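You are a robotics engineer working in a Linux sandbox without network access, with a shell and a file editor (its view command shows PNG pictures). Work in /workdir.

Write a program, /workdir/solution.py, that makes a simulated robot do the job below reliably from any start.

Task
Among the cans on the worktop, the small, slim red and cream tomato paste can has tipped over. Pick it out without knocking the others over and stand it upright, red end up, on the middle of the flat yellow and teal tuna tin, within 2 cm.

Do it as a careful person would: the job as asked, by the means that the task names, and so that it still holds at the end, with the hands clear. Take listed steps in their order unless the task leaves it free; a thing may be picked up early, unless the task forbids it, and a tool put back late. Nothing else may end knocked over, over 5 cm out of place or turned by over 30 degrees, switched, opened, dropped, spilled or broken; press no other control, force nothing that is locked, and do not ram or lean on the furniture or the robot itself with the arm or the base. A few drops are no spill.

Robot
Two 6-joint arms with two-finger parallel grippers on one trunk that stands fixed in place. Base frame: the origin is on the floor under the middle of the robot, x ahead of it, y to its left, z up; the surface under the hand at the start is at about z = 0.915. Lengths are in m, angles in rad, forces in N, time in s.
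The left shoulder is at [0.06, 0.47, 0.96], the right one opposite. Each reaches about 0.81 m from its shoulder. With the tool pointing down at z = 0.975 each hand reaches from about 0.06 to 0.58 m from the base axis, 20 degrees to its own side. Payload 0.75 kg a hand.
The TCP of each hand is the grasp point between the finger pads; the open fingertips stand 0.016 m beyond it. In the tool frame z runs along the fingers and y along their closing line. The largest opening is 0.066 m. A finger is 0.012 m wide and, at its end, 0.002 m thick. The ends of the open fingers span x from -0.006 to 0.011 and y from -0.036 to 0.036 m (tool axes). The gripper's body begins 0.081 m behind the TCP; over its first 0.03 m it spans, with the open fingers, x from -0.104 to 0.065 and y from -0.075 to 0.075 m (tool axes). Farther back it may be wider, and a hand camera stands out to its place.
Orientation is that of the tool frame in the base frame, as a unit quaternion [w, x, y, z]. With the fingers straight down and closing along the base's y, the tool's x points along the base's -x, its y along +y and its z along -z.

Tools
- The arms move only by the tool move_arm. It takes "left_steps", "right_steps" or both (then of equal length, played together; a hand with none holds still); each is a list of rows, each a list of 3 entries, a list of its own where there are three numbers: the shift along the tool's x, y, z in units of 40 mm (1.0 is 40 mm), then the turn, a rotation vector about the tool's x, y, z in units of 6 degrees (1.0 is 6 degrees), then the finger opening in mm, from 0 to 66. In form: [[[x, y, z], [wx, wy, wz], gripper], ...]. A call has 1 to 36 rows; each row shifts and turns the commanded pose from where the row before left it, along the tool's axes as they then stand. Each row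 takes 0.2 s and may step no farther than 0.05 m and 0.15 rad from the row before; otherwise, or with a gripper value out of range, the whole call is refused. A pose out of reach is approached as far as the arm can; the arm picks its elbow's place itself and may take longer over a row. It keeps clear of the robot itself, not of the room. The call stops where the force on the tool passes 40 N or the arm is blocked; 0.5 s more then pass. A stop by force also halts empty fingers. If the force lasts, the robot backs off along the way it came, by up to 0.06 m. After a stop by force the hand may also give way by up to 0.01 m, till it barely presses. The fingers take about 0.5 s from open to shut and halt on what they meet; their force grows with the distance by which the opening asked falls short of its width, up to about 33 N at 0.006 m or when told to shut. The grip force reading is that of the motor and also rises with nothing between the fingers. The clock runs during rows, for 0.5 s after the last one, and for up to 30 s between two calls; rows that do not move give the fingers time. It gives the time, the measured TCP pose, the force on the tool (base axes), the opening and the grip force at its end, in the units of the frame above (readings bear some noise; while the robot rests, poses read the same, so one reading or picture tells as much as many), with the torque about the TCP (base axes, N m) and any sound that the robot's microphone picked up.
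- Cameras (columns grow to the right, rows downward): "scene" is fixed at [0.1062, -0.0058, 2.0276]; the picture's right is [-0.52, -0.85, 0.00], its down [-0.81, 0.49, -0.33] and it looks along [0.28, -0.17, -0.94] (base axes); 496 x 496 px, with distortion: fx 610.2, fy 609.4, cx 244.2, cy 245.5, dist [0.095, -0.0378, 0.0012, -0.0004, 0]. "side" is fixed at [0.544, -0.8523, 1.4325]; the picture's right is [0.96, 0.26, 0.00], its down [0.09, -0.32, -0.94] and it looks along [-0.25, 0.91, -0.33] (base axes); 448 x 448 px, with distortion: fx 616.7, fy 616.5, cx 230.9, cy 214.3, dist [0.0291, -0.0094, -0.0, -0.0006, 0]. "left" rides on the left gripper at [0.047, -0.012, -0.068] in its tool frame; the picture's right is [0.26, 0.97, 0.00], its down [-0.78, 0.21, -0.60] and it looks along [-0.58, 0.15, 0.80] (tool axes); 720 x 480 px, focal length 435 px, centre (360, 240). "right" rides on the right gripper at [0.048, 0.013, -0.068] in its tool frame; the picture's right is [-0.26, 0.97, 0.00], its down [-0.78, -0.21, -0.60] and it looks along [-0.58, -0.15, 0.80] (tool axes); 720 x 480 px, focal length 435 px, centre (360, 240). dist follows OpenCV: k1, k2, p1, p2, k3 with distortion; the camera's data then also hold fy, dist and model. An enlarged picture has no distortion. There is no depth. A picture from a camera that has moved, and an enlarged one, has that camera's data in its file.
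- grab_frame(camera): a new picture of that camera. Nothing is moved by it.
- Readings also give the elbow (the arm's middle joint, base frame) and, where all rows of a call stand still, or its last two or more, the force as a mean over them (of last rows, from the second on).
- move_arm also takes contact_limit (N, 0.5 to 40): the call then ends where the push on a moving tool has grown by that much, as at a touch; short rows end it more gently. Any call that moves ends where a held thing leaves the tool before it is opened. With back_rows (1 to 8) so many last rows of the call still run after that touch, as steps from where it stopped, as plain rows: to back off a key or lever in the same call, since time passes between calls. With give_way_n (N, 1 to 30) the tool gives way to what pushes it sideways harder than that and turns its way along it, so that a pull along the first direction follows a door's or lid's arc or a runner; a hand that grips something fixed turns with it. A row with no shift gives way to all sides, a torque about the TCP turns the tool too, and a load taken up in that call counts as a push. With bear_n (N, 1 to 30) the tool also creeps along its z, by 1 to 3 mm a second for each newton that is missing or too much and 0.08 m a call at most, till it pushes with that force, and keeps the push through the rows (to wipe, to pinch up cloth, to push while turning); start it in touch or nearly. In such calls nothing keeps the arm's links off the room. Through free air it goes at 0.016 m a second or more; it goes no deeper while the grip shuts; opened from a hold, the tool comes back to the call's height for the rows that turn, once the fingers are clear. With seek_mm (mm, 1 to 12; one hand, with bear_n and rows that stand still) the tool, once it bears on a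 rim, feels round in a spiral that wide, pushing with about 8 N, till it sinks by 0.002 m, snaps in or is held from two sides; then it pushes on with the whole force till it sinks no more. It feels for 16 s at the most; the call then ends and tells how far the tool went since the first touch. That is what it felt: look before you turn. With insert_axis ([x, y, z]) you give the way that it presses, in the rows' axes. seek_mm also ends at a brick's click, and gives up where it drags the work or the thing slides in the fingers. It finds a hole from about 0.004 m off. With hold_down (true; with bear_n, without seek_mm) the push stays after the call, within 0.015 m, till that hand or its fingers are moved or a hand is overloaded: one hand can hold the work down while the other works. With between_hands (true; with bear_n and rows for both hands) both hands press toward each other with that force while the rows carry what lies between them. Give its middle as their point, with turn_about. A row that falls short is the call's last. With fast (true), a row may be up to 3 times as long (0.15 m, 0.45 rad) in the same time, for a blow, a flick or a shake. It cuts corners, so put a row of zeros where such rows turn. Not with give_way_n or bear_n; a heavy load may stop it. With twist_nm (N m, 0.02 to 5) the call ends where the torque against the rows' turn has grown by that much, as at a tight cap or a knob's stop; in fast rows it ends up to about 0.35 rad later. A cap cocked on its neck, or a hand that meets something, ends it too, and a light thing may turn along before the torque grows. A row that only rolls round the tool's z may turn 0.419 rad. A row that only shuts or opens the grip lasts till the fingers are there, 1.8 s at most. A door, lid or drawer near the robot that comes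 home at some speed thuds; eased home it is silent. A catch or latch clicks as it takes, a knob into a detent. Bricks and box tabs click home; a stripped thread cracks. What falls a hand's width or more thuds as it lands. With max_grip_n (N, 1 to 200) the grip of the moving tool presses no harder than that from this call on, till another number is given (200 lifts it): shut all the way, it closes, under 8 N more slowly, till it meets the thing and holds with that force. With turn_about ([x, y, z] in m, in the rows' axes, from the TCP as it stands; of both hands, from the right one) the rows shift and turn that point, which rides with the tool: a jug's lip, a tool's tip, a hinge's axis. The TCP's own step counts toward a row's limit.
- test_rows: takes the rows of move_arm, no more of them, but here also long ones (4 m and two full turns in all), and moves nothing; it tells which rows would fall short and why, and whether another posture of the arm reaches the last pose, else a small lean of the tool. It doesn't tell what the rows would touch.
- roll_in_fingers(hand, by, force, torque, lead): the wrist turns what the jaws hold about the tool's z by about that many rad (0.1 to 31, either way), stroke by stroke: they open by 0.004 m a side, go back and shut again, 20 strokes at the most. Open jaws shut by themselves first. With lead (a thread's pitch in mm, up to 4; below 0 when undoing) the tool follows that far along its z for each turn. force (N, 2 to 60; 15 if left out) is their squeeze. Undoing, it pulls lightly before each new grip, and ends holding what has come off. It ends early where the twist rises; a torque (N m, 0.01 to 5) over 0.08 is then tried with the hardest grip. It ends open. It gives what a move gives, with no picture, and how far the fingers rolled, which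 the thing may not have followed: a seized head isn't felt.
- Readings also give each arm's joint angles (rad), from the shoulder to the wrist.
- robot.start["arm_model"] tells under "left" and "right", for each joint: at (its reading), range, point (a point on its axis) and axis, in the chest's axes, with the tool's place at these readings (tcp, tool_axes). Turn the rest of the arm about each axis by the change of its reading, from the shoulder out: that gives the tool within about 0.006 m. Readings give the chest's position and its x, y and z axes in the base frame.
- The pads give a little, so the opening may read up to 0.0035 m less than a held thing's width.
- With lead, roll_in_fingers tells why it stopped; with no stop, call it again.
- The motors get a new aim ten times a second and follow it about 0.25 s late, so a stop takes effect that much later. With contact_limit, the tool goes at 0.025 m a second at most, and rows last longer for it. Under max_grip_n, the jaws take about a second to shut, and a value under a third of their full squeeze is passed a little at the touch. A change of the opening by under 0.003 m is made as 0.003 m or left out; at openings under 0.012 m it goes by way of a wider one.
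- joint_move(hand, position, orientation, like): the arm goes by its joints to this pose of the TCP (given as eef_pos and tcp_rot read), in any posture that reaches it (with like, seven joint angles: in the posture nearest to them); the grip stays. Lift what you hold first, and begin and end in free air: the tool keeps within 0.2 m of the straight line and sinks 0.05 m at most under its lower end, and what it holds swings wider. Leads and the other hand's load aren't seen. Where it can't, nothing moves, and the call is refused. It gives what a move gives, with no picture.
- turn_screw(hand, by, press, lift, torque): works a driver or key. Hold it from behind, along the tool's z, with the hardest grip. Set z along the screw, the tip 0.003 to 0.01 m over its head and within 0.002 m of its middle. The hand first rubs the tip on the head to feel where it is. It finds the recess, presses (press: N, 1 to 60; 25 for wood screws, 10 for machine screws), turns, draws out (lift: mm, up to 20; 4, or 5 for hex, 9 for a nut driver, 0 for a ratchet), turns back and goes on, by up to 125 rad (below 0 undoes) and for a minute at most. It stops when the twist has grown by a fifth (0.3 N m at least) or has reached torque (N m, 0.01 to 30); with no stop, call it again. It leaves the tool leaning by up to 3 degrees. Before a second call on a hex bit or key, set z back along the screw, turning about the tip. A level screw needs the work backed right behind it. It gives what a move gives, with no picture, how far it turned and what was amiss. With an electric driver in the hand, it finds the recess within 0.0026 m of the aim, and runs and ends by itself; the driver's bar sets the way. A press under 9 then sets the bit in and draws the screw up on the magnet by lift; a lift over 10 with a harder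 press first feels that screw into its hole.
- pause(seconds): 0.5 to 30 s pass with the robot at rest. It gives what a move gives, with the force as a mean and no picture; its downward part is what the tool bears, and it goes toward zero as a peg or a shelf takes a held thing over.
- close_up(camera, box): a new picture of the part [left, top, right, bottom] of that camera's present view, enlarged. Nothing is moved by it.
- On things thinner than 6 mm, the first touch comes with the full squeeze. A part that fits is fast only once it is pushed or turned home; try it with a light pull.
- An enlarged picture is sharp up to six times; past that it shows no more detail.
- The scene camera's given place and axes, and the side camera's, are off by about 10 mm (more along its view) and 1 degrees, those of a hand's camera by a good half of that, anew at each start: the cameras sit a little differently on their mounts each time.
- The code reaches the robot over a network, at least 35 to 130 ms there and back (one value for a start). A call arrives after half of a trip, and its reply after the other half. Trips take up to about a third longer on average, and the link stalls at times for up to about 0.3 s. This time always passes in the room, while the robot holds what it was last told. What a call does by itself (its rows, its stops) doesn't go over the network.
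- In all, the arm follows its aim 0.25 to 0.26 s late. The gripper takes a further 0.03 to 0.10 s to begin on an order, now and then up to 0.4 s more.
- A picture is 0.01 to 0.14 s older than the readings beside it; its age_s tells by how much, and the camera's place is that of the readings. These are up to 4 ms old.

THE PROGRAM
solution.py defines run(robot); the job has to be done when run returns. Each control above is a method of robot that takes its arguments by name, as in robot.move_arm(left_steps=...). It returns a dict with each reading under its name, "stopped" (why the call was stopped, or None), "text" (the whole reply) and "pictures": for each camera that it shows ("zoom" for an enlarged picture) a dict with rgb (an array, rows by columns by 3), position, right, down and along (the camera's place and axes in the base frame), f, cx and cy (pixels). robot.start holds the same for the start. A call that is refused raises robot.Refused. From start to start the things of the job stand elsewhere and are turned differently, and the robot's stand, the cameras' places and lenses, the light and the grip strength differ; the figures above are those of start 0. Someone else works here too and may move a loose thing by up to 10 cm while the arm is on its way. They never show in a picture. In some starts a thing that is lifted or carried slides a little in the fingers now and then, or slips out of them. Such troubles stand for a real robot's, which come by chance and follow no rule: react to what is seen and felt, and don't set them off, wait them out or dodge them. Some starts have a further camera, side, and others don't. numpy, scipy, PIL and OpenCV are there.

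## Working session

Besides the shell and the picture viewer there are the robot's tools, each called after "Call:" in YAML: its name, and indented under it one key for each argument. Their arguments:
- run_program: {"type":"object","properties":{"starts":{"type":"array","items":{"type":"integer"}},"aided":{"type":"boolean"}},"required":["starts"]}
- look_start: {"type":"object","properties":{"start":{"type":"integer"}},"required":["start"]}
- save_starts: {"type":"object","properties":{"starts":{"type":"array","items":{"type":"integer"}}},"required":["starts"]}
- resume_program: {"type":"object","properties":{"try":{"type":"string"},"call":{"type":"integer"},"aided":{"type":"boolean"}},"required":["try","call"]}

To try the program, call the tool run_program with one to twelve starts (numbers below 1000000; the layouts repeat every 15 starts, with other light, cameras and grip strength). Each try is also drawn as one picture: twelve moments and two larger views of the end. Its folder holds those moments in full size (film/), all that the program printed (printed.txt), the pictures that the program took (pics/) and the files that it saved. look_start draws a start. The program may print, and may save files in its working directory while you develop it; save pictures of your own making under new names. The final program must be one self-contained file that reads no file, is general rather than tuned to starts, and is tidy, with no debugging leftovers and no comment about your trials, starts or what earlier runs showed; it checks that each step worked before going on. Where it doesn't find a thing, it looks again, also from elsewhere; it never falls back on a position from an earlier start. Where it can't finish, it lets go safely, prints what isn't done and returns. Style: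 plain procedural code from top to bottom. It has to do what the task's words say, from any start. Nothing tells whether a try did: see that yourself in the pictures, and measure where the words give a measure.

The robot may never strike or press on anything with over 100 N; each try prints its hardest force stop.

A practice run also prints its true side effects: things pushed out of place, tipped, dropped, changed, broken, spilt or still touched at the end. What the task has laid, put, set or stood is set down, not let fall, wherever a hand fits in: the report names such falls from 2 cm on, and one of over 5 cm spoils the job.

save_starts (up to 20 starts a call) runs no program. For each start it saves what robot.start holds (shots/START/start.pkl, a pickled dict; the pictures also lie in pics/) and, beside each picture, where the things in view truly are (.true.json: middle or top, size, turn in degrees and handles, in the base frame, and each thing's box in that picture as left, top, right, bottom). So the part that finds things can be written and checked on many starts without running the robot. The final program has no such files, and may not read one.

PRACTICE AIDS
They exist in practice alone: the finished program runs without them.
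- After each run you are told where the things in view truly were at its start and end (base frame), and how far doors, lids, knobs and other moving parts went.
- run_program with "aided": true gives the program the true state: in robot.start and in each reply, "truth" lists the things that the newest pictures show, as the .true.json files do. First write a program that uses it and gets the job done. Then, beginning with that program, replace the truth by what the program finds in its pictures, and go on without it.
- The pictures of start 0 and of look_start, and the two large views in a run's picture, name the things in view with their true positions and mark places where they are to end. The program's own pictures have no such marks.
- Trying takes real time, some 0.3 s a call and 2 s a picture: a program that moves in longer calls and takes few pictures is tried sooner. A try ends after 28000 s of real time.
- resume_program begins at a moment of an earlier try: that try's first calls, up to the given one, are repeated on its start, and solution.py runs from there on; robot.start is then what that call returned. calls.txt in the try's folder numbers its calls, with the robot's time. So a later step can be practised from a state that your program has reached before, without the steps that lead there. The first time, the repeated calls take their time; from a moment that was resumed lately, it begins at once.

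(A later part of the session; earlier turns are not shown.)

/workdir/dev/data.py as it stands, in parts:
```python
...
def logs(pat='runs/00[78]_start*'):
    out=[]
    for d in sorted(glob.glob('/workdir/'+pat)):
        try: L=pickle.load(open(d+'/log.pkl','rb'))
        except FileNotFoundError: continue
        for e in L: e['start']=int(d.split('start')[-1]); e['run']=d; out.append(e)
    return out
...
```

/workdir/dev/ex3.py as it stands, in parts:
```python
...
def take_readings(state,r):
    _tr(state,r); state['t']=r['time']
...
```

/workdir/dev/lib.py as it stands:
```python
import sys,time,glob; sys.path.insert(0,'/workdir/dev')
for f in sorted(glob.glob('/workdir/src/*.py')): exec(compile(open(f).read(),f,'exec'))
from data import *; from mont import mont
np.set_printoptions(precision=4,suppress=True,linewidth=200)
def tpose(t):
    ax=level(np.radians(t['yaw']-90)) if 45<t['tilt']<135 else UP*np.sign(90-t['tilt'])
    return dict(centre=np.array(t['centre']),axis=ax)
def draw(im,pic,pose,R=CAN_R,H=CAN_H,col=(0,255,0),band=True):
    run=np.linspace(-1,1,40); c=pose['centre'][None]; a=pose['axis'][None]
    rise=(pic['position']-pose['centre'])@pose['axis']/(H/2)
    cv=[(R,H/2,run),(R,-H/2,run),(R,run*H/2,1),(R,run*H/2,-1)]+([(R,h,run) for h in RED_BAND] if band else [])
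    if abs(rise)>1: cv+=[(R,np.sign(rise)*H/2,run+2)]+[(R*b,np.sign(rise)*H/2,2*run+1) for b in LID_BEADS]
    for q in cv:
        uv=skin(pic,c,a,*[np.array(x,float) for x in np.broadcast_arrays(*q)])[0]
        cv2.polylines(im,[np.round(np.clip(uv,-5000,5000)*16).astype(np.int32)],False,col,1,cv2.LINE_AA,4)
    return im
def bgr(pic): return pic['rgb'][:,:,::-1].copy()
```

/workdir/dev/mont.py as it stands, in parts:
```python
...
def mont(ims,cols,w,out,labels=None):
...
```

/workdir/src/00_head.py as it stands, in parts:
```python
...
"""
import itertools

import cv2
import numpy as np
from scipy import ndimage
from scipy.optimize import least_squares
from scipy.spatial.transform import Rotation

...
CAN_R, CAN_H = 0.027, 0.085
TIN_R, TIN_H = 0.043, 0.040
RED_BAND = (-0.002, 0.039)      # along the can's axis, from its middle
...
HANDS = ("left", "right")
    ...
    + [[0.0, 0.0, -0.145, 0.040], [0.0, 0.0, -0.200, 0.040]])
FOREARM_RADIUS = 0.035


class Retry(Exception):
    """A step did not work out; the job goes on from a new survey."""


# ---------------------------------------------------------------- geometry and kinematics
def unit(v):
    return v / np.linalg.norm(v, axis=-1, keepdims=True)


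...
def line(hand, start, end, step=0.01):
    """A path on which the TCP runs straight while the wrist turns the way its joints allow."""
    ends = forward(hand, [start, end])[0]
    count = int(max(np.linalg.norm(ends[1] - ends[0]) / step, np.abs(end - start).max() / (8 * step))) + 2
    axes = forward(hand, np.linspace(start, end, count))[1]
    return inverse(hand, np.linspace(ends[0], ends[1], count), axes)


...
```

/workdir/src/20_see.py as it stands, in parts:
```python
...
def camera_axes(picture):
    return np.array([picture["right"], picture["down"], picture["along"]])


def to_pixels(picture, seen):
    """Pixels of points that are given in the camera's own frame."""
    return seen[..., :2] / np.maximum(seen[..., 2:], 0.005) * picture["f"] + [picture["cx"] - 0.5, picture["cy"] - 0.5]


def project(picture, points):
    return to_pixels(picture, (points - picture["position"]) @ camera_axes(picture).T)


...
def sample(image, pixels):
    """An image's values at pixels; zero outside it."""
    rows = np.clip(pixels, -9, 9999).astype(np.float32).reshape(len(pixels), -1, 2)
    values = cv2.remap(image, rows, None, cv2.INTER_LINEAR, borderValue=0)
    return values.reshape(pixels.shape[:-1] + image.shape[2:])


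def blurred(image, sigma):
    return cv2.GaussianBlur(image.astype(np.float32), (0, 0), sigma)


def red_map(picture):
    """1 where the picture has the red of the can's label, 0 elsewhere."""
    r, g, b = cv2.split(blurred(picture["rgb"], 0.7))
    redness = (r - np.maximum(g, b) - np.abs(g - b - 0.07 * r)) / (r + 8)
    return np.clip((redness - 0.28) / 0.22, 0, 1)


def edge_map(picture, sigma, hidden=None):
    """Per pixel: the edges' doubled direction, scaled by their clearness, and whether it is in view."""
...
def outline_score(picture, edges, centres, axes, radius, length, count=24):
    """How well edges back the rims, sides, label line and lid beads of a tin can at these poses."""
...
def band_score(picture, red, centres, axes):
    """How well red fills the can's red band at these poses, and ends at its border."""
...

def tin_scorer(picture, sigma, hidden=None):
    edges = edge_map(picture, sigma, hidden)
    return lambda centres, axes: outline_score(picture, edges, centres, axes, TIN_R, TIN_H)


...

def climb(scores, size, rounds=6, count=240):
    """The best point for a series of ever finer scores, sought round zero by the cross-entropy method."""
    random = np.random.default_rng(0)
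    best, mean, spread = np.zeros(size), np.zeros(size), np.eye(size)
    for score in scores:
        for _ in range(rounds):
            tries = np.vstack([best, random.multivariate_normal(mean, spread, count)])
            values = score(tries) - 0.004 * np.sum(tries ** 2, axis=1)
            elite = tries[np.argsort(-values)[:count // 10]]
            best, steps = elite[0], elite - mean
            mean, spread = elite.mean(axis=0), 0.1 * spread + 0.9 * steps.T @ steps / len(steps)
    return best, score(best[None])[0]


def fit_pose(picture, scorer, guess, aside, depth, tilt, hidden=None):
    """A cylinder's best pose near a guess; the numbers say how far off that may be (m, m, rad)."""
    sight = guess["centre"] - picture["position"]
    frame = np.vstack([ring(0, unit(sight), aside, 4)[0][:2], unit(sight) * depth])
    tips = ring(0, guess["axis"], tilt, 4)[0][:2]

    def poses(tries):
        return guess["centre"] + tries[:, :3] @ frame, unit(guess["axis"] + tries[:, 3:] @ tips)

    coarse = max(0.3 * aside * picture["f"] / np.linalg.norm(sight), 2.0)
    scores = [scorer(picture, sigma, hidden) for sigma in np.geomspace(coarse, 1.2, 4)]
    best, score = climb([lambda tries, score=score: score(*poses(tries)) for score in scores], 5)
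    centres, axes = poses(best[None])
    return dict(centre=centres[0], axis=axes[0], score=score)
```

View /workdir/pics/m.png

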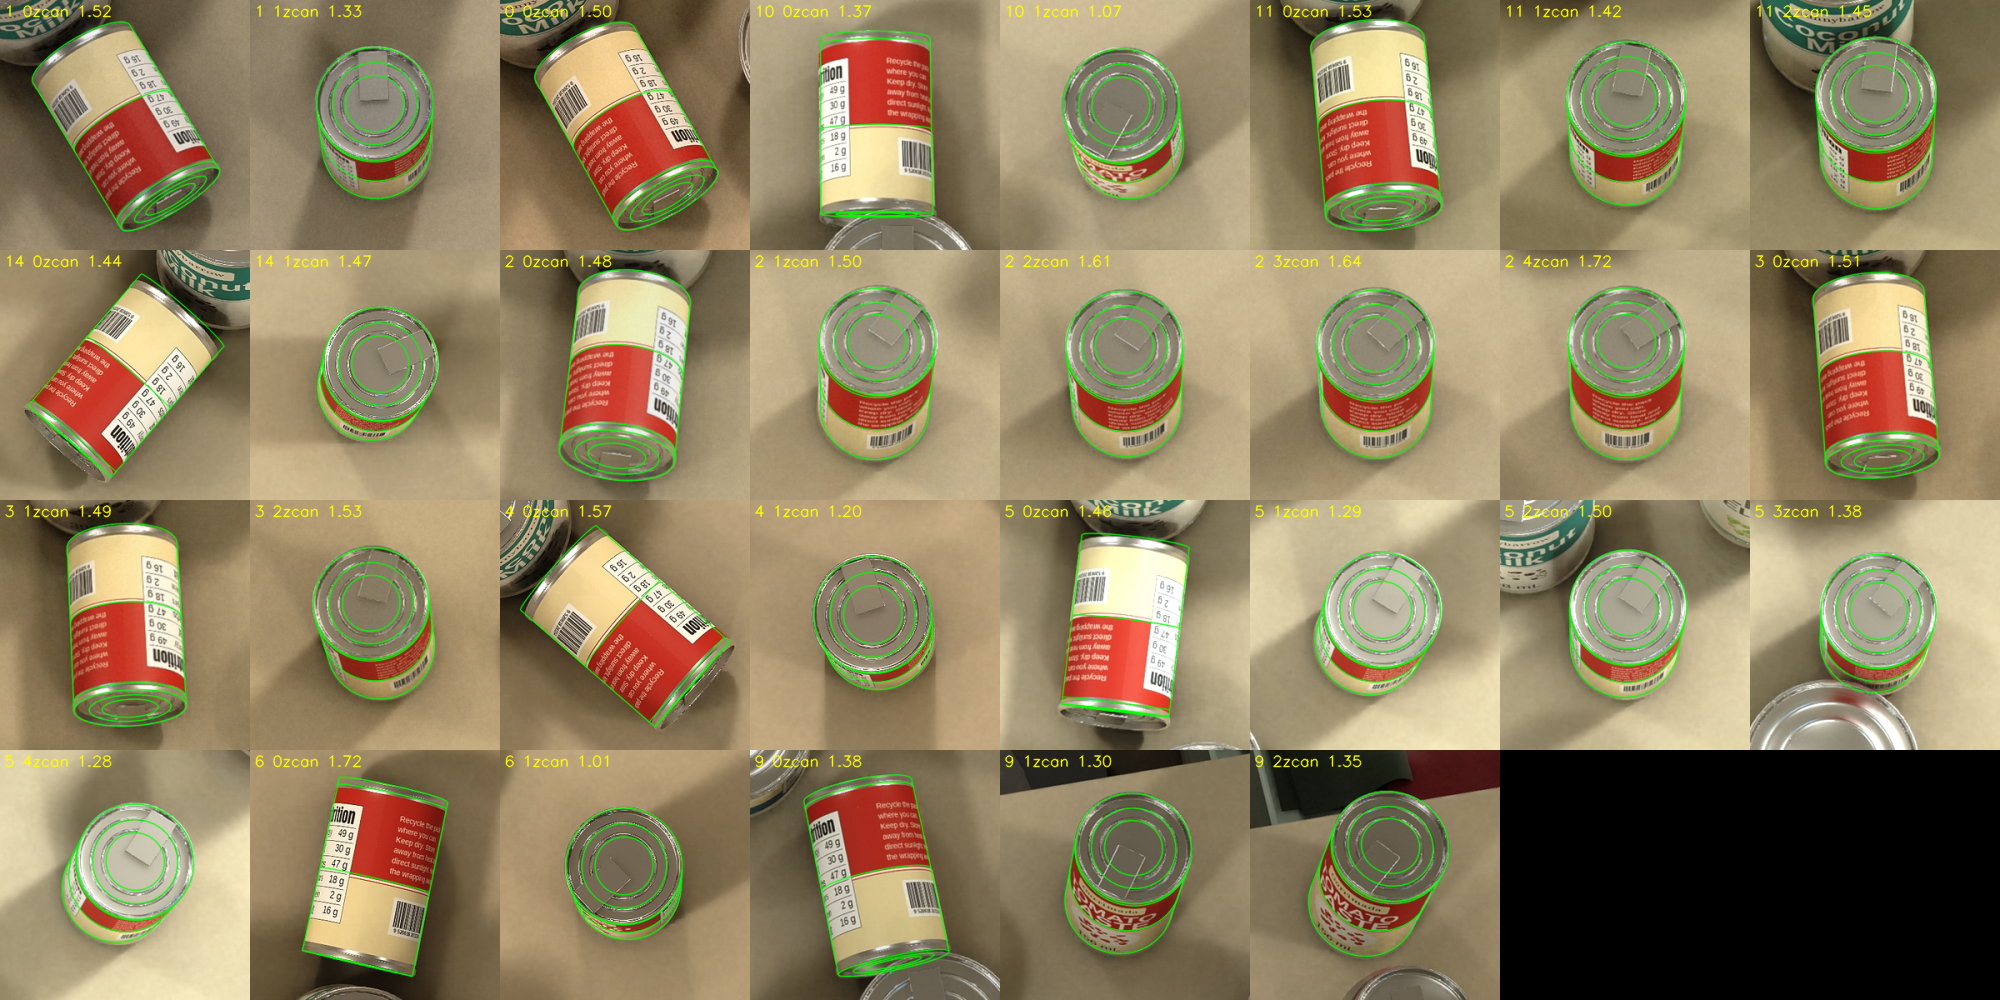

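```bash
cd /workdir && cat >> src/20_see.py <<'EOF'
def remounted(picture, mount):
    """A hand camera's picture with the camera where it really sits: shifted and turned in its own frame."""
    axes = camera_axes(picture)
    right, down, along = Rotation.from_rotvec(mount[3:]).as_matrix().T @ axes
    return dict(picture, position=picture["position"] + mount[:3] @ axes, right=right, down=down, along=along)


def find_mount(picture, arm):
    """How a hand camera sits on its mount, from where it sees the dark, open fingers; with the fit's score."""
    lines = np.array([np.linspace(a, b, 16)[1:-1] for a, b in FINGER_EDGES])
    lines = np.vstack([lines, lines[:, ::-1] * [1, -1, 1]]) @ arm["axes"].T + arm["place"]
    seen = (lines - picture["position"]) @ camera_axes(picture).T
    light = np.clip(np.mean(picture["rgb"], axis=2) / np.percentile(picture["rgb"], 80), 0.2, 0.6) / 0.4 - 0.5

    def score(tries, image, gap):
        mounts = (tries * MOUNT_PLAY)[:, None, None]
        shifted = seen - mounts[..., :3]
        pixels = to_pixels(picture, shifted - np.cross(mounts[..., 3:], shifted))
        outward = gap * unit(pixels[:, :, -1:] - pixels[:, :, :1])[..., ::-1] * [-1, 1]
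        outer, inner = sample(image, pixels + outward), sample(image, pixels - outward)
        return np.mean((outer[..., 0] - inner[..., 0]) * outer[..., 1] * inner[..., 1], axis=(1, 2))

    images = {sigma: np.dstack([blurred(light, sigma), np.ones(light.shape, np.float32)]) for sigma in (24, 10, 4, 1.5)}
    best, value = climb([partial(score, image=image, gap=sigma) for sigma, image in images.items()], 6)
    return best * MOUNT_PLAY, value


EOF
python3 - <<'EOF'
s=open('/workdir/src/00_head.py').read()
s=s.replace('''FOREARM_RADIUS = 0.035
''','''FOREARM_RADIUS = 0.035
# The outline of an open finger as the hand camera sees it (tool frame): outer edge, tip, inner edge.
FINGER_EDGES = np.array([[(0.0159, 0.0500, -0.0200), (0.0083, 0.0351, 0.0161)],
                         [(0.0083, 0.0329, 0.0161), (-0.0014, 0.0329, 0.0161)],
                         [(-0.0014, 0.0329, 0.0161), (-0.0139, 0.0362, -0.0200)]])
MOUNT_PLAY = np.array([0.005] * 3 + [0.007] * 3)    # how far a hand camera may sit off its place (m, rad)
''').replace("import itertools\n","import itertools\nfrom functools import partial\n").replace("from scipy.optimize import least_squares\n","")
open('/workdir/src/00_head.py','w').write(s)
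EOF
cat > dev/t_mount.py <<'EOF'
exec(open('/workdir/dev/lib.py').read())
Q,C=pickle.load(open('dev/fing2.pkl','rb')); M={}; k=0; ims=[]; rows=[]
for i in range(40):
    s=pickle.load(open(f'shots/{i}/start.pkl','rb')); st={h:{} for h in HANDS}; take_readings(st,s)
    for h in HANDS:
        t0=time.time(); pic=s['pictures'][h]; m,v=find_mount(pic,st[h]); M[i,h]=m
        p2=remounted(pic,m); sh=(p2['position']-pic['position'])@st[h]['axes']
        rows.append(np.r_[i,v,sh*1000,(sh-C[k][:3]-[0.002,0,0])*1000,np.degrees(m[3:]),time.time()-t0]); k+=1
        im=bgr(pic)
        for sd in (1,-1):
            for e in FINGER_EDGES:
                uv=project(p2,(e*[1,sd,1])@st[h]['axes'].T+st[h]['place']); cv2.line(im,tuple(np.round(uv[0]).astype(int)),tuple(np.round(uv[1]).astype(int)),(0,255,0),1,cv2.LINE_AA)
        ims.append(im)
rows=np.array(rows); np.set_printoptions(precision=2)
o=np.argsort(rows[:,1]); print(rows[o[:8]]); print(np.median(rows,0)); print(np.median(np.abs(rows),0)); o2=np.argsort(-np.abs(rows[:,5:8]).max(1)); print(rows[o2[:8]])
pickle.dump(M,open('dev/mounts.pkl','wb'))
mont([ims[i] for i in list(o[:3])+list(o2[:3])],3,640,'pics/m.png')
EOF
python3 dev/t_mount.py
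```

```text
[[ 24.     0.37  -3.17  -0.6    4.8    0.83  -1.06  -1.21  -0.19  -0.2    0.18   0.07]
 [ 26.     0.37  -5.61   2.55   1.91   0.33   1.33  -1.88   0.2    0.13  -0.22   0.07]
 [ 25.     0.41  -4.38  -2.77   4.18  -0.38  -0.33  -1.18   0.17   0.02  -0.68   0.07]
 [  7.     0.42  -8.93  -6.42   3.57  -1.01   1.07  -1.26   0.38   0.08   0.17   0.07]
 [ 38.     0.43  -3.93   2.37   3.97  -0.42  -1.06  -0.51   0.1    0.11   0.11   0.07]
 [ 26.     0.45   1.99   1.99   6.73   0.56   0.01  -0.73   0.36   0.12  -0.43   0.07]
 [  7.     0.48 -13.19   5.27  11.23 -14.22  16.75  30.85   0.1    0.1    0.14   0.07]
 [ 23.     0.48  -5.18   1.75   2.07  -0.63  -0.04  -1.15  -0.04   0.03   0.18   0.07]]
[19.5   0.55 -0.51 -0.17  0.88 -0.23  0.01  0.15  0.03 -0.02 -0.04  0.07]
[19.5   0.55  3.15  2.15  4.25  0.44  0.46  0.32  0.11  0.1   0.23  0.07]
[[ 28.     0.55  -1.37  -6.13   5.38  -8.67  -5.04  55.35   0.25  -0.19  -0.37   0.07]
 [ 39.     0.52 -10.24   6.94  10.43 -20.13 -21.67  44.08  -0.01   0.15  -0.19   0.07]
 [ 18.     0.56   1.71   8.59   4.75  -5.53   8.64  31.43   0.02   0.13  -0.32   0.08]
 [  7.     0.48 -13.19   5.27  11.23 -14.22  16.75  30.85   0.1    0.1    0.14   0.07]
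 [ 23.     0.52  -7.66   4.65  -0.73 -12.76   4.19 -12.12  -0.02   0.38  -0.57   0.08]
 [  0.     0.63  -1.49  -6.49  -4.31  -0.25  -2.05  -0.14  -0.42   0.     0.14   0.07]
 [ 18.     0.58   3.03  -0.82  -3.84  -0.73  -1.9   -0.06  -0.3   -0.06  -0.62   0.07]
 [ 26.     0.37  -5.61   2.55   1.91   0.33   1.33  -1.88   0.2    0.13  -0.22   0.07]]
```

View /workdir/pics/m.png

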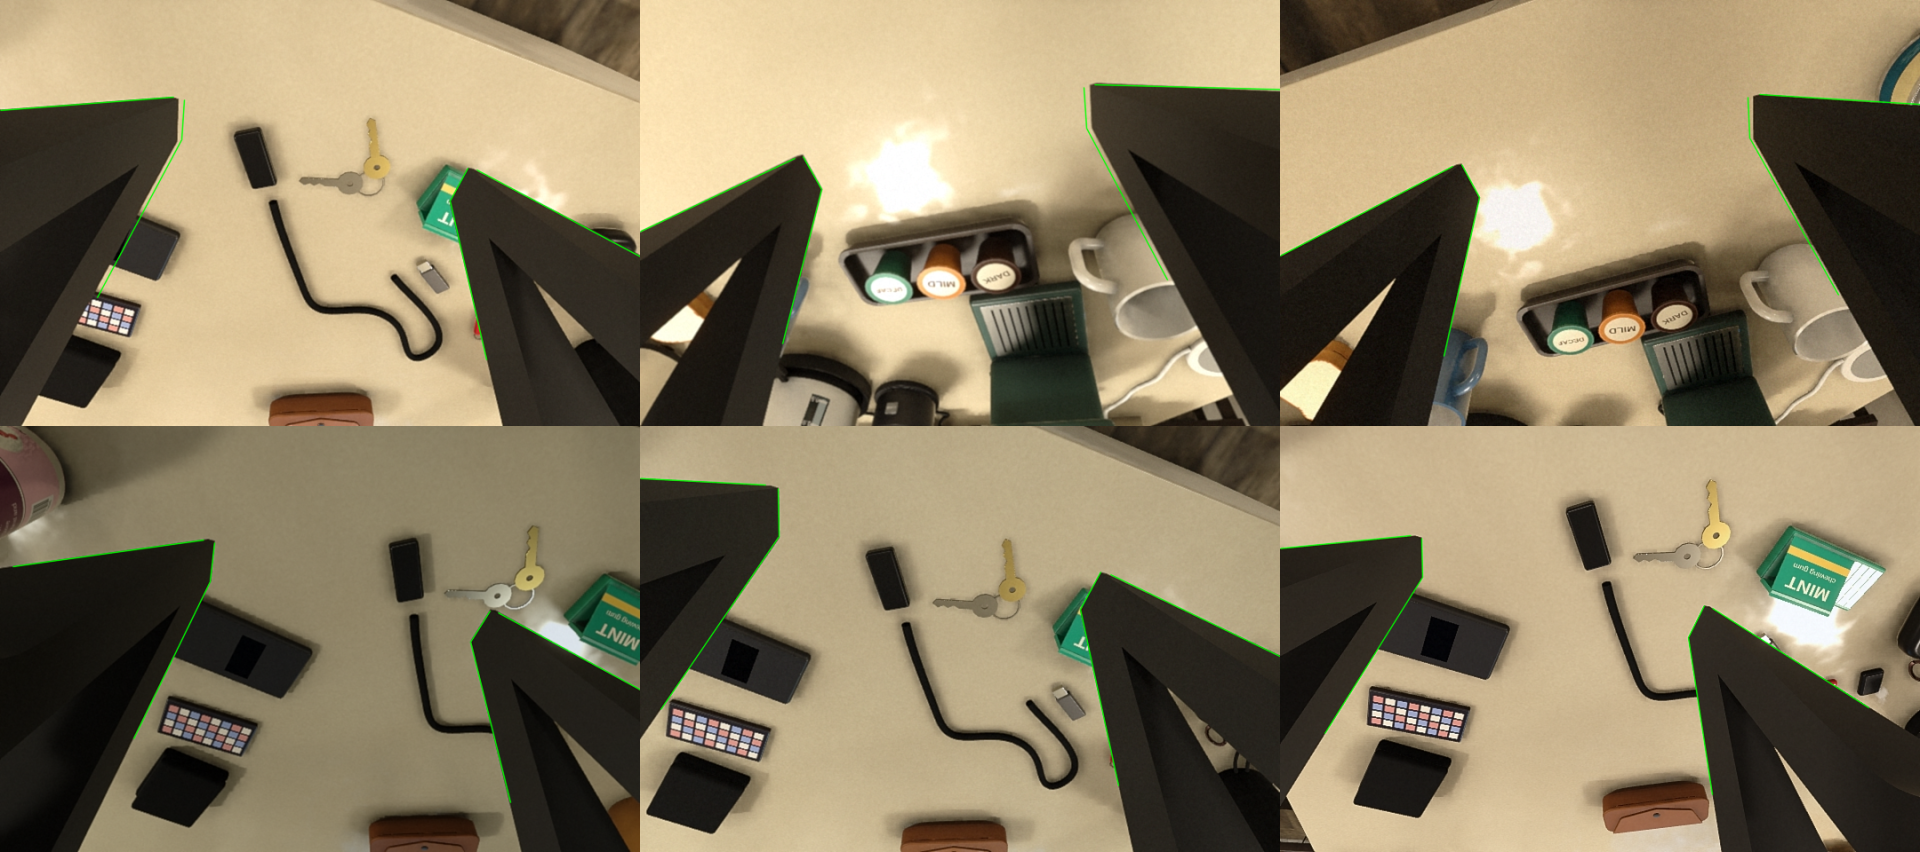

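```bash
cd /workdir && sed -i 's/def climb(scores, size, rounds=6, count=240):/def climb(scores, size, rounds=8, count=300):/; s/0.1 \* spread + 0.9 \* steps.T/0.3 * spread + 0.7 * steps.T/' src/20_see.py && python3 dev/t_mount.py | head -10 && cat > dev/t_hand.py <<'EOF'
exec(open('/workdir/dev/lib.py').read())
M=pickle.load(open('dev/mounts.pkl','rb'))
L=logs(); ims=[];lab=[]; rs=np.random.default_rng(int(sys.argv[2]) if len(sys.argv)>2 else 0)
kinds=sys.argv[1].split(',')
for e in L:
    k=e['tag'][1:]
    if k not in kinds: continue
    t0=time.time(); pic=remounted(e['pic'],M[e['start'],e['hand']]); g=tpose(e['truth']['tomato paste can']); arm=e['arm']
    g2=dict(g,centre=g['centre']+rs.normal(size=3)*[0.013,0.013,0]*(k in('far','leftfar')))
    f=fit_pose(pic,can_scorer,g2,*((0.022,0.022,0.08) if 'far' in k else (0.012,0.012,0.08))); im=draw(bgr(pic),pic,f)
    print(e['start'],e['tag'],e['hand'][0],'%.2f'%f['score'],(f['centre']-g['centre'])*1000//1,(f['axis']-g['axis']).round(2),((f['centre']-arm['place'])@arm['axes']*1000)//1)
    ims.append(im); lab.append(f"{e['start']} {e['tag']} {f['score']:.2f}")
mont(ims,6,330,'pics/m.png',lab)
EOF
python3 dev/t_hand.py far
```

```text
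[[ 24.     0.37  -3.55  -0.95   4.69   0.46  -1.41  -1.32   0.05   0.08   0.27   0.09]
 [ 25.     0.42  -4.34  -3.11   4.19  -0.33  -0.67  -1.17   0.2    0.21  -0.65   0.09]
 [ 38.     0.43  -3.95   2.24   4.    -0.44  -1.18  -0.48   0.09   0.19   0.11   0.1 ]
 [  0.     0.46  -4.35   0.51   8.34  -0.65   0.11  -0.56   0.05  -0.1   -0.05   0.09]
 [  7.     0.48 -13.2    5.21  11.26 -14.23  16.69  30.88   0.09   0.14   0.16   0.09]
 [ 35.     0.48  -3.88   0.76   4.9    0.32   1.01  -0.7    0.11   0.17   0.57   0.08]
 [ 23.     0.48  -5.17   1.61   2.04  -0.62  -0.18  -1.18  -0.02   0.11   0.19   0.08]
 [ 37.     0.49   3.39  -6.53   2.5   -0.41  -0.67   0.52   0.2   -0.14  -0.15   0.09]]
[19.5   0.56 -0.5  -0.06  0.9  -0.23  0.01  0.15  0.04 -0.01 -0.04  0.09]
[19.5   0.56  3.23  2.24  4.31  0.42  0.45  0.28  0.11  0.1   0.25  0.09]
1 0far l 1.23 [  8.   6. -25.] [ 0.01  0.03 -0.15] [-34.  -3. 163.]
1 1far r 1.72 [ 2. -1. -4.] [-0.01  0.02 -0.  ] [-47.   2. 145.]
0 0far l 1.74 [ 16.   8. -22.] [0.   0.03 0.02] [-27.  -7. 162.]
10 0far l 1.42 [  4.   9. -28.] [0.01 0.06 0.08] [-39.  -6. 160.]
10 1far r 1.61 [10. 12.  9.] [-0.1   0.05 -0.01] [-57.  11. 141.]
11 0far l 1.44 [5. 4. 2.] [ 0.   -0.07 -0.01] [-24.  -2. 142.]
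11 1far l 1.35 [10.  8. -4.] [-0.05  0.02 -0.  ] [-49.   6. 149.]
11 2far r 1.42 [-8. -3. -6.] [ 0.01 -0.02 -0.  ] [-35.   1. 140.]
14 0far l 1.43 [ -1.  -6. -24.] [0.01 0.08 0.1 ] [-44.   8. 156.]
14 1far r 1.59 [7. 8. 2.] [-0.05  0.03 -0.  ] [-51.  10. 145.]
2 0far l 1.57 [-2. -4.  3.] [ 0.01 -0.02  0.12] [-33.   5. 130.]
2 1far r 1.73 [ 5. 15. 14.] [-0.07 -0.05 -0.  ] [-55.  13. 135.]
2 2far r 1.76 [ 3. 16. 15.] [-0.06 -0.07 -0.  ] [-57.  19. 134.]
2 3far r 1.74 [ 4. 16. 14.] [-0.06 -0.06 -0.  ] [-59.  14. 137.]
2 4far r 1.71 [ 6. 15. 14.] [-0.07 -0.05 -0.  ] [-55.  17. 135.]
3 0far l 1.67 [-9.  2. -4.] [ 0.01 -0.03  0.14] [-42.  -1. 135.]
3 1far l 1.41 [-3.  1. -1.] [ 0.01 -0.05 -0.16] [-38.   7. 132.]
3 2far l 1.41 [ -3.  14. -12.] [ 0.04  0.03 -0.  ] [-30.   9. 152.]
4 0far l 1.40 [  5.  14. -30.] [0.   0.03 0.05] [-39. -12. 163.]
4 1far r 1.70 [-6. 12. -2.] [-0.01 -0.06 -0.  ] [-42.  14. 138.]
5 0far l 1.77 [  5. -11.   2.] [ 0.01  0.   -0.14] [-29.  11. 134.]
5 1far r 1.62 [3. 4. 0.] [-0.02 -0.02 -0.  ] [-48.   7. 142.]
5 2far r 1.73 [0. 4. 3.] [-0.01 -0.03 -0.  ] [-49.   7. 135.]
5 3far l 1.34 [  1. -15.   5.] [-0.1   0.05 -0.01] [-48. -19. 135.]
5 4far r 1.61 [2. 4. 0.] [-0.01 -0.01 -0.  ] [-43.   5. 140.]
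6 0far l 1.69 [ 9. 13.  3.] [ 0.01  0.04 -0.14] [-23. -13. 134.]
6 1far r 1.69 [ -5.  -9. -13.] [ 0.04  0.01 -0.  ] [-32.  -2. 146.]
9 0far l 1.66 [  1.  -2. -25.] [0.   0.08 0.06] [-42.   2. 156.]
9 1far l 1.55 [-1. -6. -1.] [-0.05 -0.02 -0.  ] [-44. -11. 145.]
9 2far l 1.68 [ 2. -6. -3.] [-0.04 -0.03 -0.  ] [-45. -10. 147.]
```

View /workdir/pics/m.png

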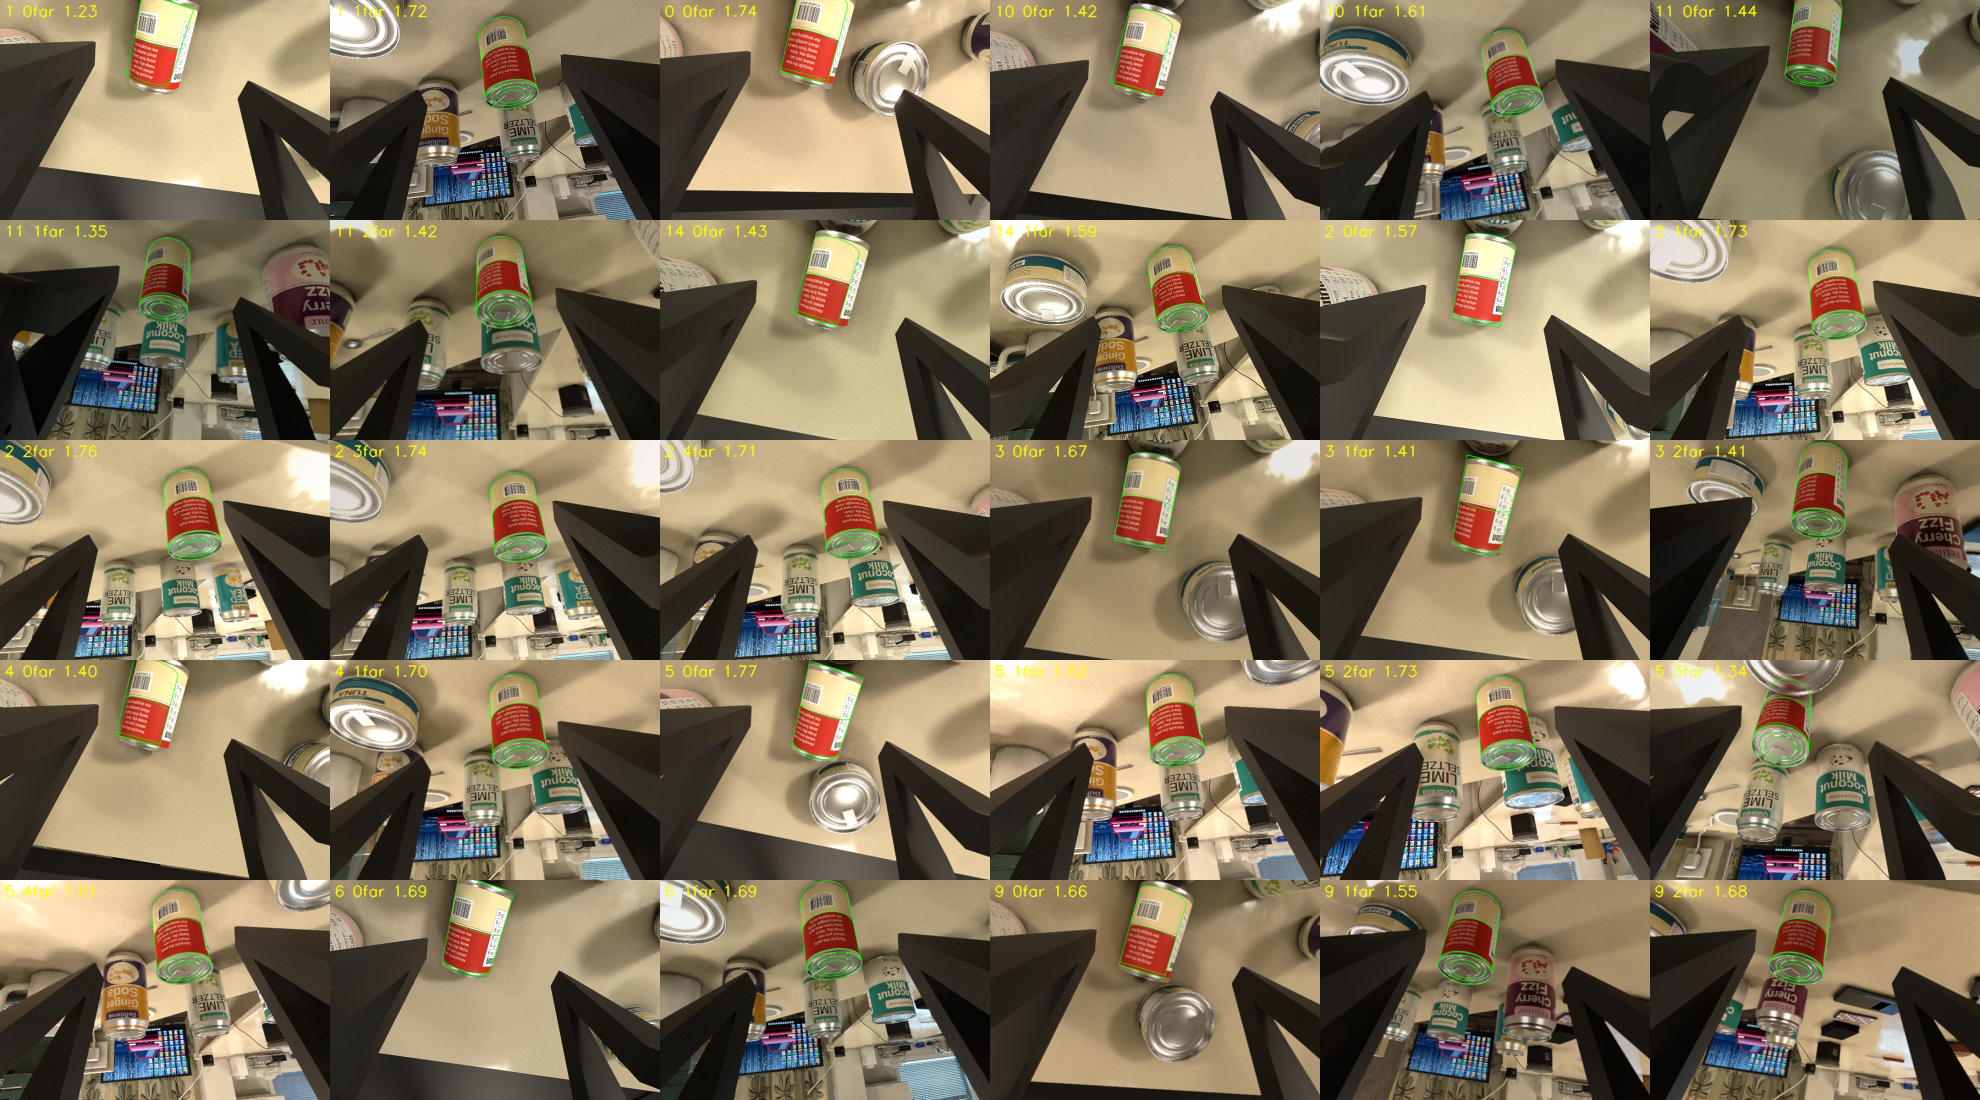

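```bash
cd /workdir && python3 - <<'EOF'
s=open('src/20_see.py').read()
a=s.index('def tin_scorer'); b=s.index('def climb')
s=s[:a]+'''def band_gaps(picture, sights, centres, axes):
    """How far lines of sight pass outside (above zero) or inside the border of the can's red band."""
    origin = picture["position"] - centres
    rise, slope = np.sum(origin * axes, axis=1, keepdims=True), axes @ sights.T
    front, flat = origin - rise * axes, 1.001 - slope ** 2
    nearest = -(front @ sights.T) / flat
    miss = np.sqrt(np.maximum(np.sum(front ** 2, axis=1, keepdims=True) - nearest ** 2 * flat, 0))
    height = rise + slope * (nearest - np.sqrt(np.maximum(CAN_R ** 2 - miss ** 2, 0) / flat))
    return np.maximum(miss - CAN_R, np.maximum(RED_BAND[0] - height, height - RED_BAND[1]) * np.sqrt(flat))


def red_border(picture, guess, reach):
    """Lines of sight to the borders of the red patches that lie within reach of a guessed red band."""
    width = int(0.0012 * picture["f"] / np.linalg.norm(guess["centre"] - picture["position"]) / 2) * 2 + 1
    red = cv2.morphologyEx((red_map(picture) > 0.5).astype(np.uint8), cv2.MORPH_OPEN, np.ones((max(width, 3),) * 2))
    borders = cv2.findContours(red, cv2.RETR_EXTERNAL, cv2.CHAIN_APPROX_NONE)[0]
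    pixels = np.vstack([np.zeros((0, 2))] + [border[:, 0] for border in borders if len(border) > 12 * width])
    pixels = pixels[np.all((pixels > 2) & (pixels < np.array(red.shape[::-1]) - 3), axis=1)]
    seen = (pixels + 0.5 - [picture["cx"], picture["cy"]]) / picture["f"]
    sights = unit(np.column_stack([seen, np.ones(len(seen))]) @ camera_axes(picture))
    sights = sights[band_gaps(picture, sights, guess["centre"][None], guess["axis"][None])[0] < reach]
    return sights[::len(sights) // 300 + 1]


def border_score(picture, sights, slack, centres, axes):
    """The share of the red border that lies on the band's border, less what sticks out of the band."""
    gaps = band_gaps(picture, sights, centres, axes) / slack
    return np.sum(1 / (1 + gaps ** 2) - np.clip(gaps / 3 - 0.3, 0, 1), axis=1) / max(len(sights), 1)


def tin_scorer(picture, sigma, hidden=None):
    edges = edge_map(picture, sigma, hidden)
    return lambda centres, axes: outline_score(picture, edges, centres, axes, TIN_R, TIN_H)


def can_scorer(picture, sigma, hidden=None):
    edges = edge_map(picture, sigma, hidden)
    red = np.dstack([blurred(red_map(picture), sigma) * edges[..., 2], edges[..., 2]])
    return lambda centres, axes: (outline_score(picture, edges, centres, axes, CAN_R, CAN_H)
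                                  + band_score(picture, red, centres, axes))


def near_can_scorer(picture, sigma, sights, distance):
    edges, slack = edge_map(picture, sigma), max(sigma * distance / picture["f"], 0.0005)
    return lambda centres, axes: (0.3 * outline_score(picture, edges, centres, axes, CAN_R, CAN_H)
                                  + border_score(picture, sights, slack, centres, axes))


'''+s[b:]
s=s.replace("def fit_pose(picture, scorer, guess, aside, depth, tilt, hidden=None):","def fit_pose(picture, scorer, guess, aside, depth, tilt, **options):").replace("scorer(picture, sigma, hidden) for","scorer(picture, sigma, **options) for")
s=s.replace('''def remounted''','''def fit_can_near(picture, guess, aside):
    """The can's pose in a hand camera's picture: first by its whole look, then by the border of its red."""
    rough = fit_pose(picture, can_scorer, guess, aside, aside, 0.06)
    fine = fit_pose(picture, near_can_scorer, dict(rough, axis=guess["axis"]), 0.006, 0.015, 0.08,
                    sights=red_border(picture, rough, 0.015),
                    distance=np.linalg.norm(rough["centre"] - picture["position"]))
    return dict(fine, look=can_scorer(picture, 2.0)(fine["centre"][None], fine["axis"][None])[0])


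def remounted''')
open('src/20_see.py','w').write(s)
s=open('dev/t_hand.py').read()
s=s.replace("f=fit_pose(pic,can_scorer,g2,*((0.022,0.022,0.08) if 'far' in k else (0.012,0.012,0.08)))","f=fit_can_near(pic,g2,0.022 if 'far' in k else 0.012)").replace("'%.2f'%f['score']","'%.2f %.2f'%(f['score'],f['look'])")
s=s.replace("mont(ims,6,330","mont(ims,6,330")
open('dev/t_hand.py','w').write(s)
EOF
time python3 dev/t_hand.py far | grep 0far; python3 dev/t_hand.py near
```

```text
1 0far l 0.67 1.49 [ 7.  2. -2.] [ 0.   -0.03 -0.06] [-28.   0. 141.]
0 0far l 0.82 1.31 [14.  9. -6.] [ 0.    0.01 -0.07] [-21.  -6. 147.]
10 0far l 0.70 1.45 [ 5.  4. -5.] [ 0.    0.02 -0.03] [-28.  -1. 139.]
11 0far l 0.81 1.35 [5. 4. 1.] [ 0.   -0.07  0.05] [-25.  -3. 142.]
14 0far l 0.58 1.49 [  1. -10.  -3.] [ 0.    0.02 -0.05] [-33.  12. 137.]
2 0far l 0.77 1.41 [ 0. -4. -4.] [ 0.   -0.03 -0.  ] [-34.   5. 138.]
3 0far l 0.68 1.42 [ -7.   3. -12.] [ 0.   -0.03  0.05] [-43.  -2. 142.]
4 0far l 0.69 1.37 [ 4.  7. -5.] [ 0.    0.04 -0.01] [-30.  -6. 140.]
5 0far l 0.77 1.57 [  4. -11.   1.] [ 0.    0.02 -0.09] [-30.  11. 134.]
6 0far l 0.78 1.54 [ 7. 14.  1.] [ 0.    0.04 -0.04] [-26. -13. 135.]
9 0far l 0.83 1.44 [ 1.  0. -9.] [ 0.    0.06 -0.03] [-34.   2. 141.]
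1 0near l 0.67 1.46 [ 5. -3.  1.] [ 0.   -0.01 -0.05] [-10.   2.  63.]
1 1near r 1.05 1.67 [ 3. -2. -4.] [ 0.01  0.02 -0.  ] [-14.  -4.  66.]
0 0near l 0.84 1.49 [ 7. -2. -2.] [ 0.    0.04 -0.08] [-7.  0. 62.]
10 0near l 0.79 1.50 [ 4.  0. -2.] [ 0.    0.03 -0.03] [-11.   0.  61.]
10 1near r 0.96 1.56 [-1. 17.  7.] [-0.12  0.06 -0.01] [-21.  16.  57.]
11 0near l 0.66 1.34 [ 4.  3. -3.] [ 0.   -0.07 -0.02] [-12.  -4.  62.]
11 1near l 0.64 1.39 [9. 7. 1.] [-0.05  0.02 -0.  ] [-58.  10. 103.]
11 2near r 0.67 1.38 [ 0. -8. -7.] [-0.   -0.02 -0.  ] [-8. -7. 64.]
14 0near l 0.70 1.50 [-3. -9. -1.] [ 0.    0.02 -0.04] [-15.   8.  56.]
14 1near r 0.91 1.65 [1. 8. 1.] [ 0.01  0.04 -0.  ] [-17.   6.  61.]
2 0near l 0.71 1.48 [ 0. -3. -2.] [ 0.   -0.03 -0.01] [-14.   2.  60.]
2 1near r 0.39 0.75 [-6. 22.  7.] [-0.01 -0.   -0.  ] [15. 93. 19.]
2 2near r 0.72 1.37 [-9. 18. 10.] [-0.02 -0.06 -0.  ] [-22.  22.  52.]
2 3near r 0.63 1.38 [-9. 20. 10.] [-0.02 -0.06 -0.  ] [-22.  22.  51.]
2 4near r 0.63 1.40 [-7. 19. 10.] [-0.02 -0.06 -0.  ] [-21.  21.  52.]
3 0near l 0.66 1.42 [-1.  7. -9.] [ 0.   -0.05  0.05] [-18.  -8.  65.]
3 1near l 0.60 1.31 [-2.  7. -7.] [ 0.   -0.05  0.04] [-17.  -9.  62.]
3 2near l 0.71 1.38 [ 8. 16. -8.] [ 0.01  0.03 -0.  ] [-9. 19. 67.]
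4 0near l 0.67 1.41 [ 5.  5. -4.] [ 0.    0.04 -0.02] [-10.  -6.  62.]
4 1near r 1.05 1.64 [-5.  5. -4.] [-0.01 -0.06 -0.  ] [-10.   6.  59.]
5 0near l 0.69 1.49 [ -3. -13.   2.] [ 0.    0.03 -0.06] [-13.  12.  54.]
5 1near r 0.66 0.69 [2. 6. 2.] [ 0.05 -0.01 -0.  ] [-56.  76. 103.]
5 2near r 0.99 1.71 [-2.  3.  3.] [-0.03 -0.05 -0.  ] [-16.   3.  57.]
5 3near l 0.74 1.25 [ -6. -14.   5.] [-0.05  0.04 -0.  ] [-16. -15.  54.]
5 4near r 1.02 1.65 [0. 3. 0.] [ 0.   -0.02 -0.  ] [-16.   3.  59.]
6 0near l 0.75 1.42 [9. 5. 3.] [ 0.    0.04 -0.02] [-3. -6. 60.]
6 1near r 1.06 1.61 [  5. -14. -10.] [ 0.02  0.01 -0.  ] [ -7. -15.  66.]
9 0near l 0.87 1.50 [ 0. -1. -6.] [0.   0.06 0.01] [-16.  -1.  66.]
9 1near l 0.48 0.78 [ 8.  0. -1.] [ 0.04  0.01 -0.  ] [15. 90. 29.]
9 2near l 0.99 1.69 [ 0. -3. -2.] [-0.05 -0.05 -0.  ] [-13.  -3.  60.]
real	0m23.774s
user	0m22.989s
sys	0m0.868s
```

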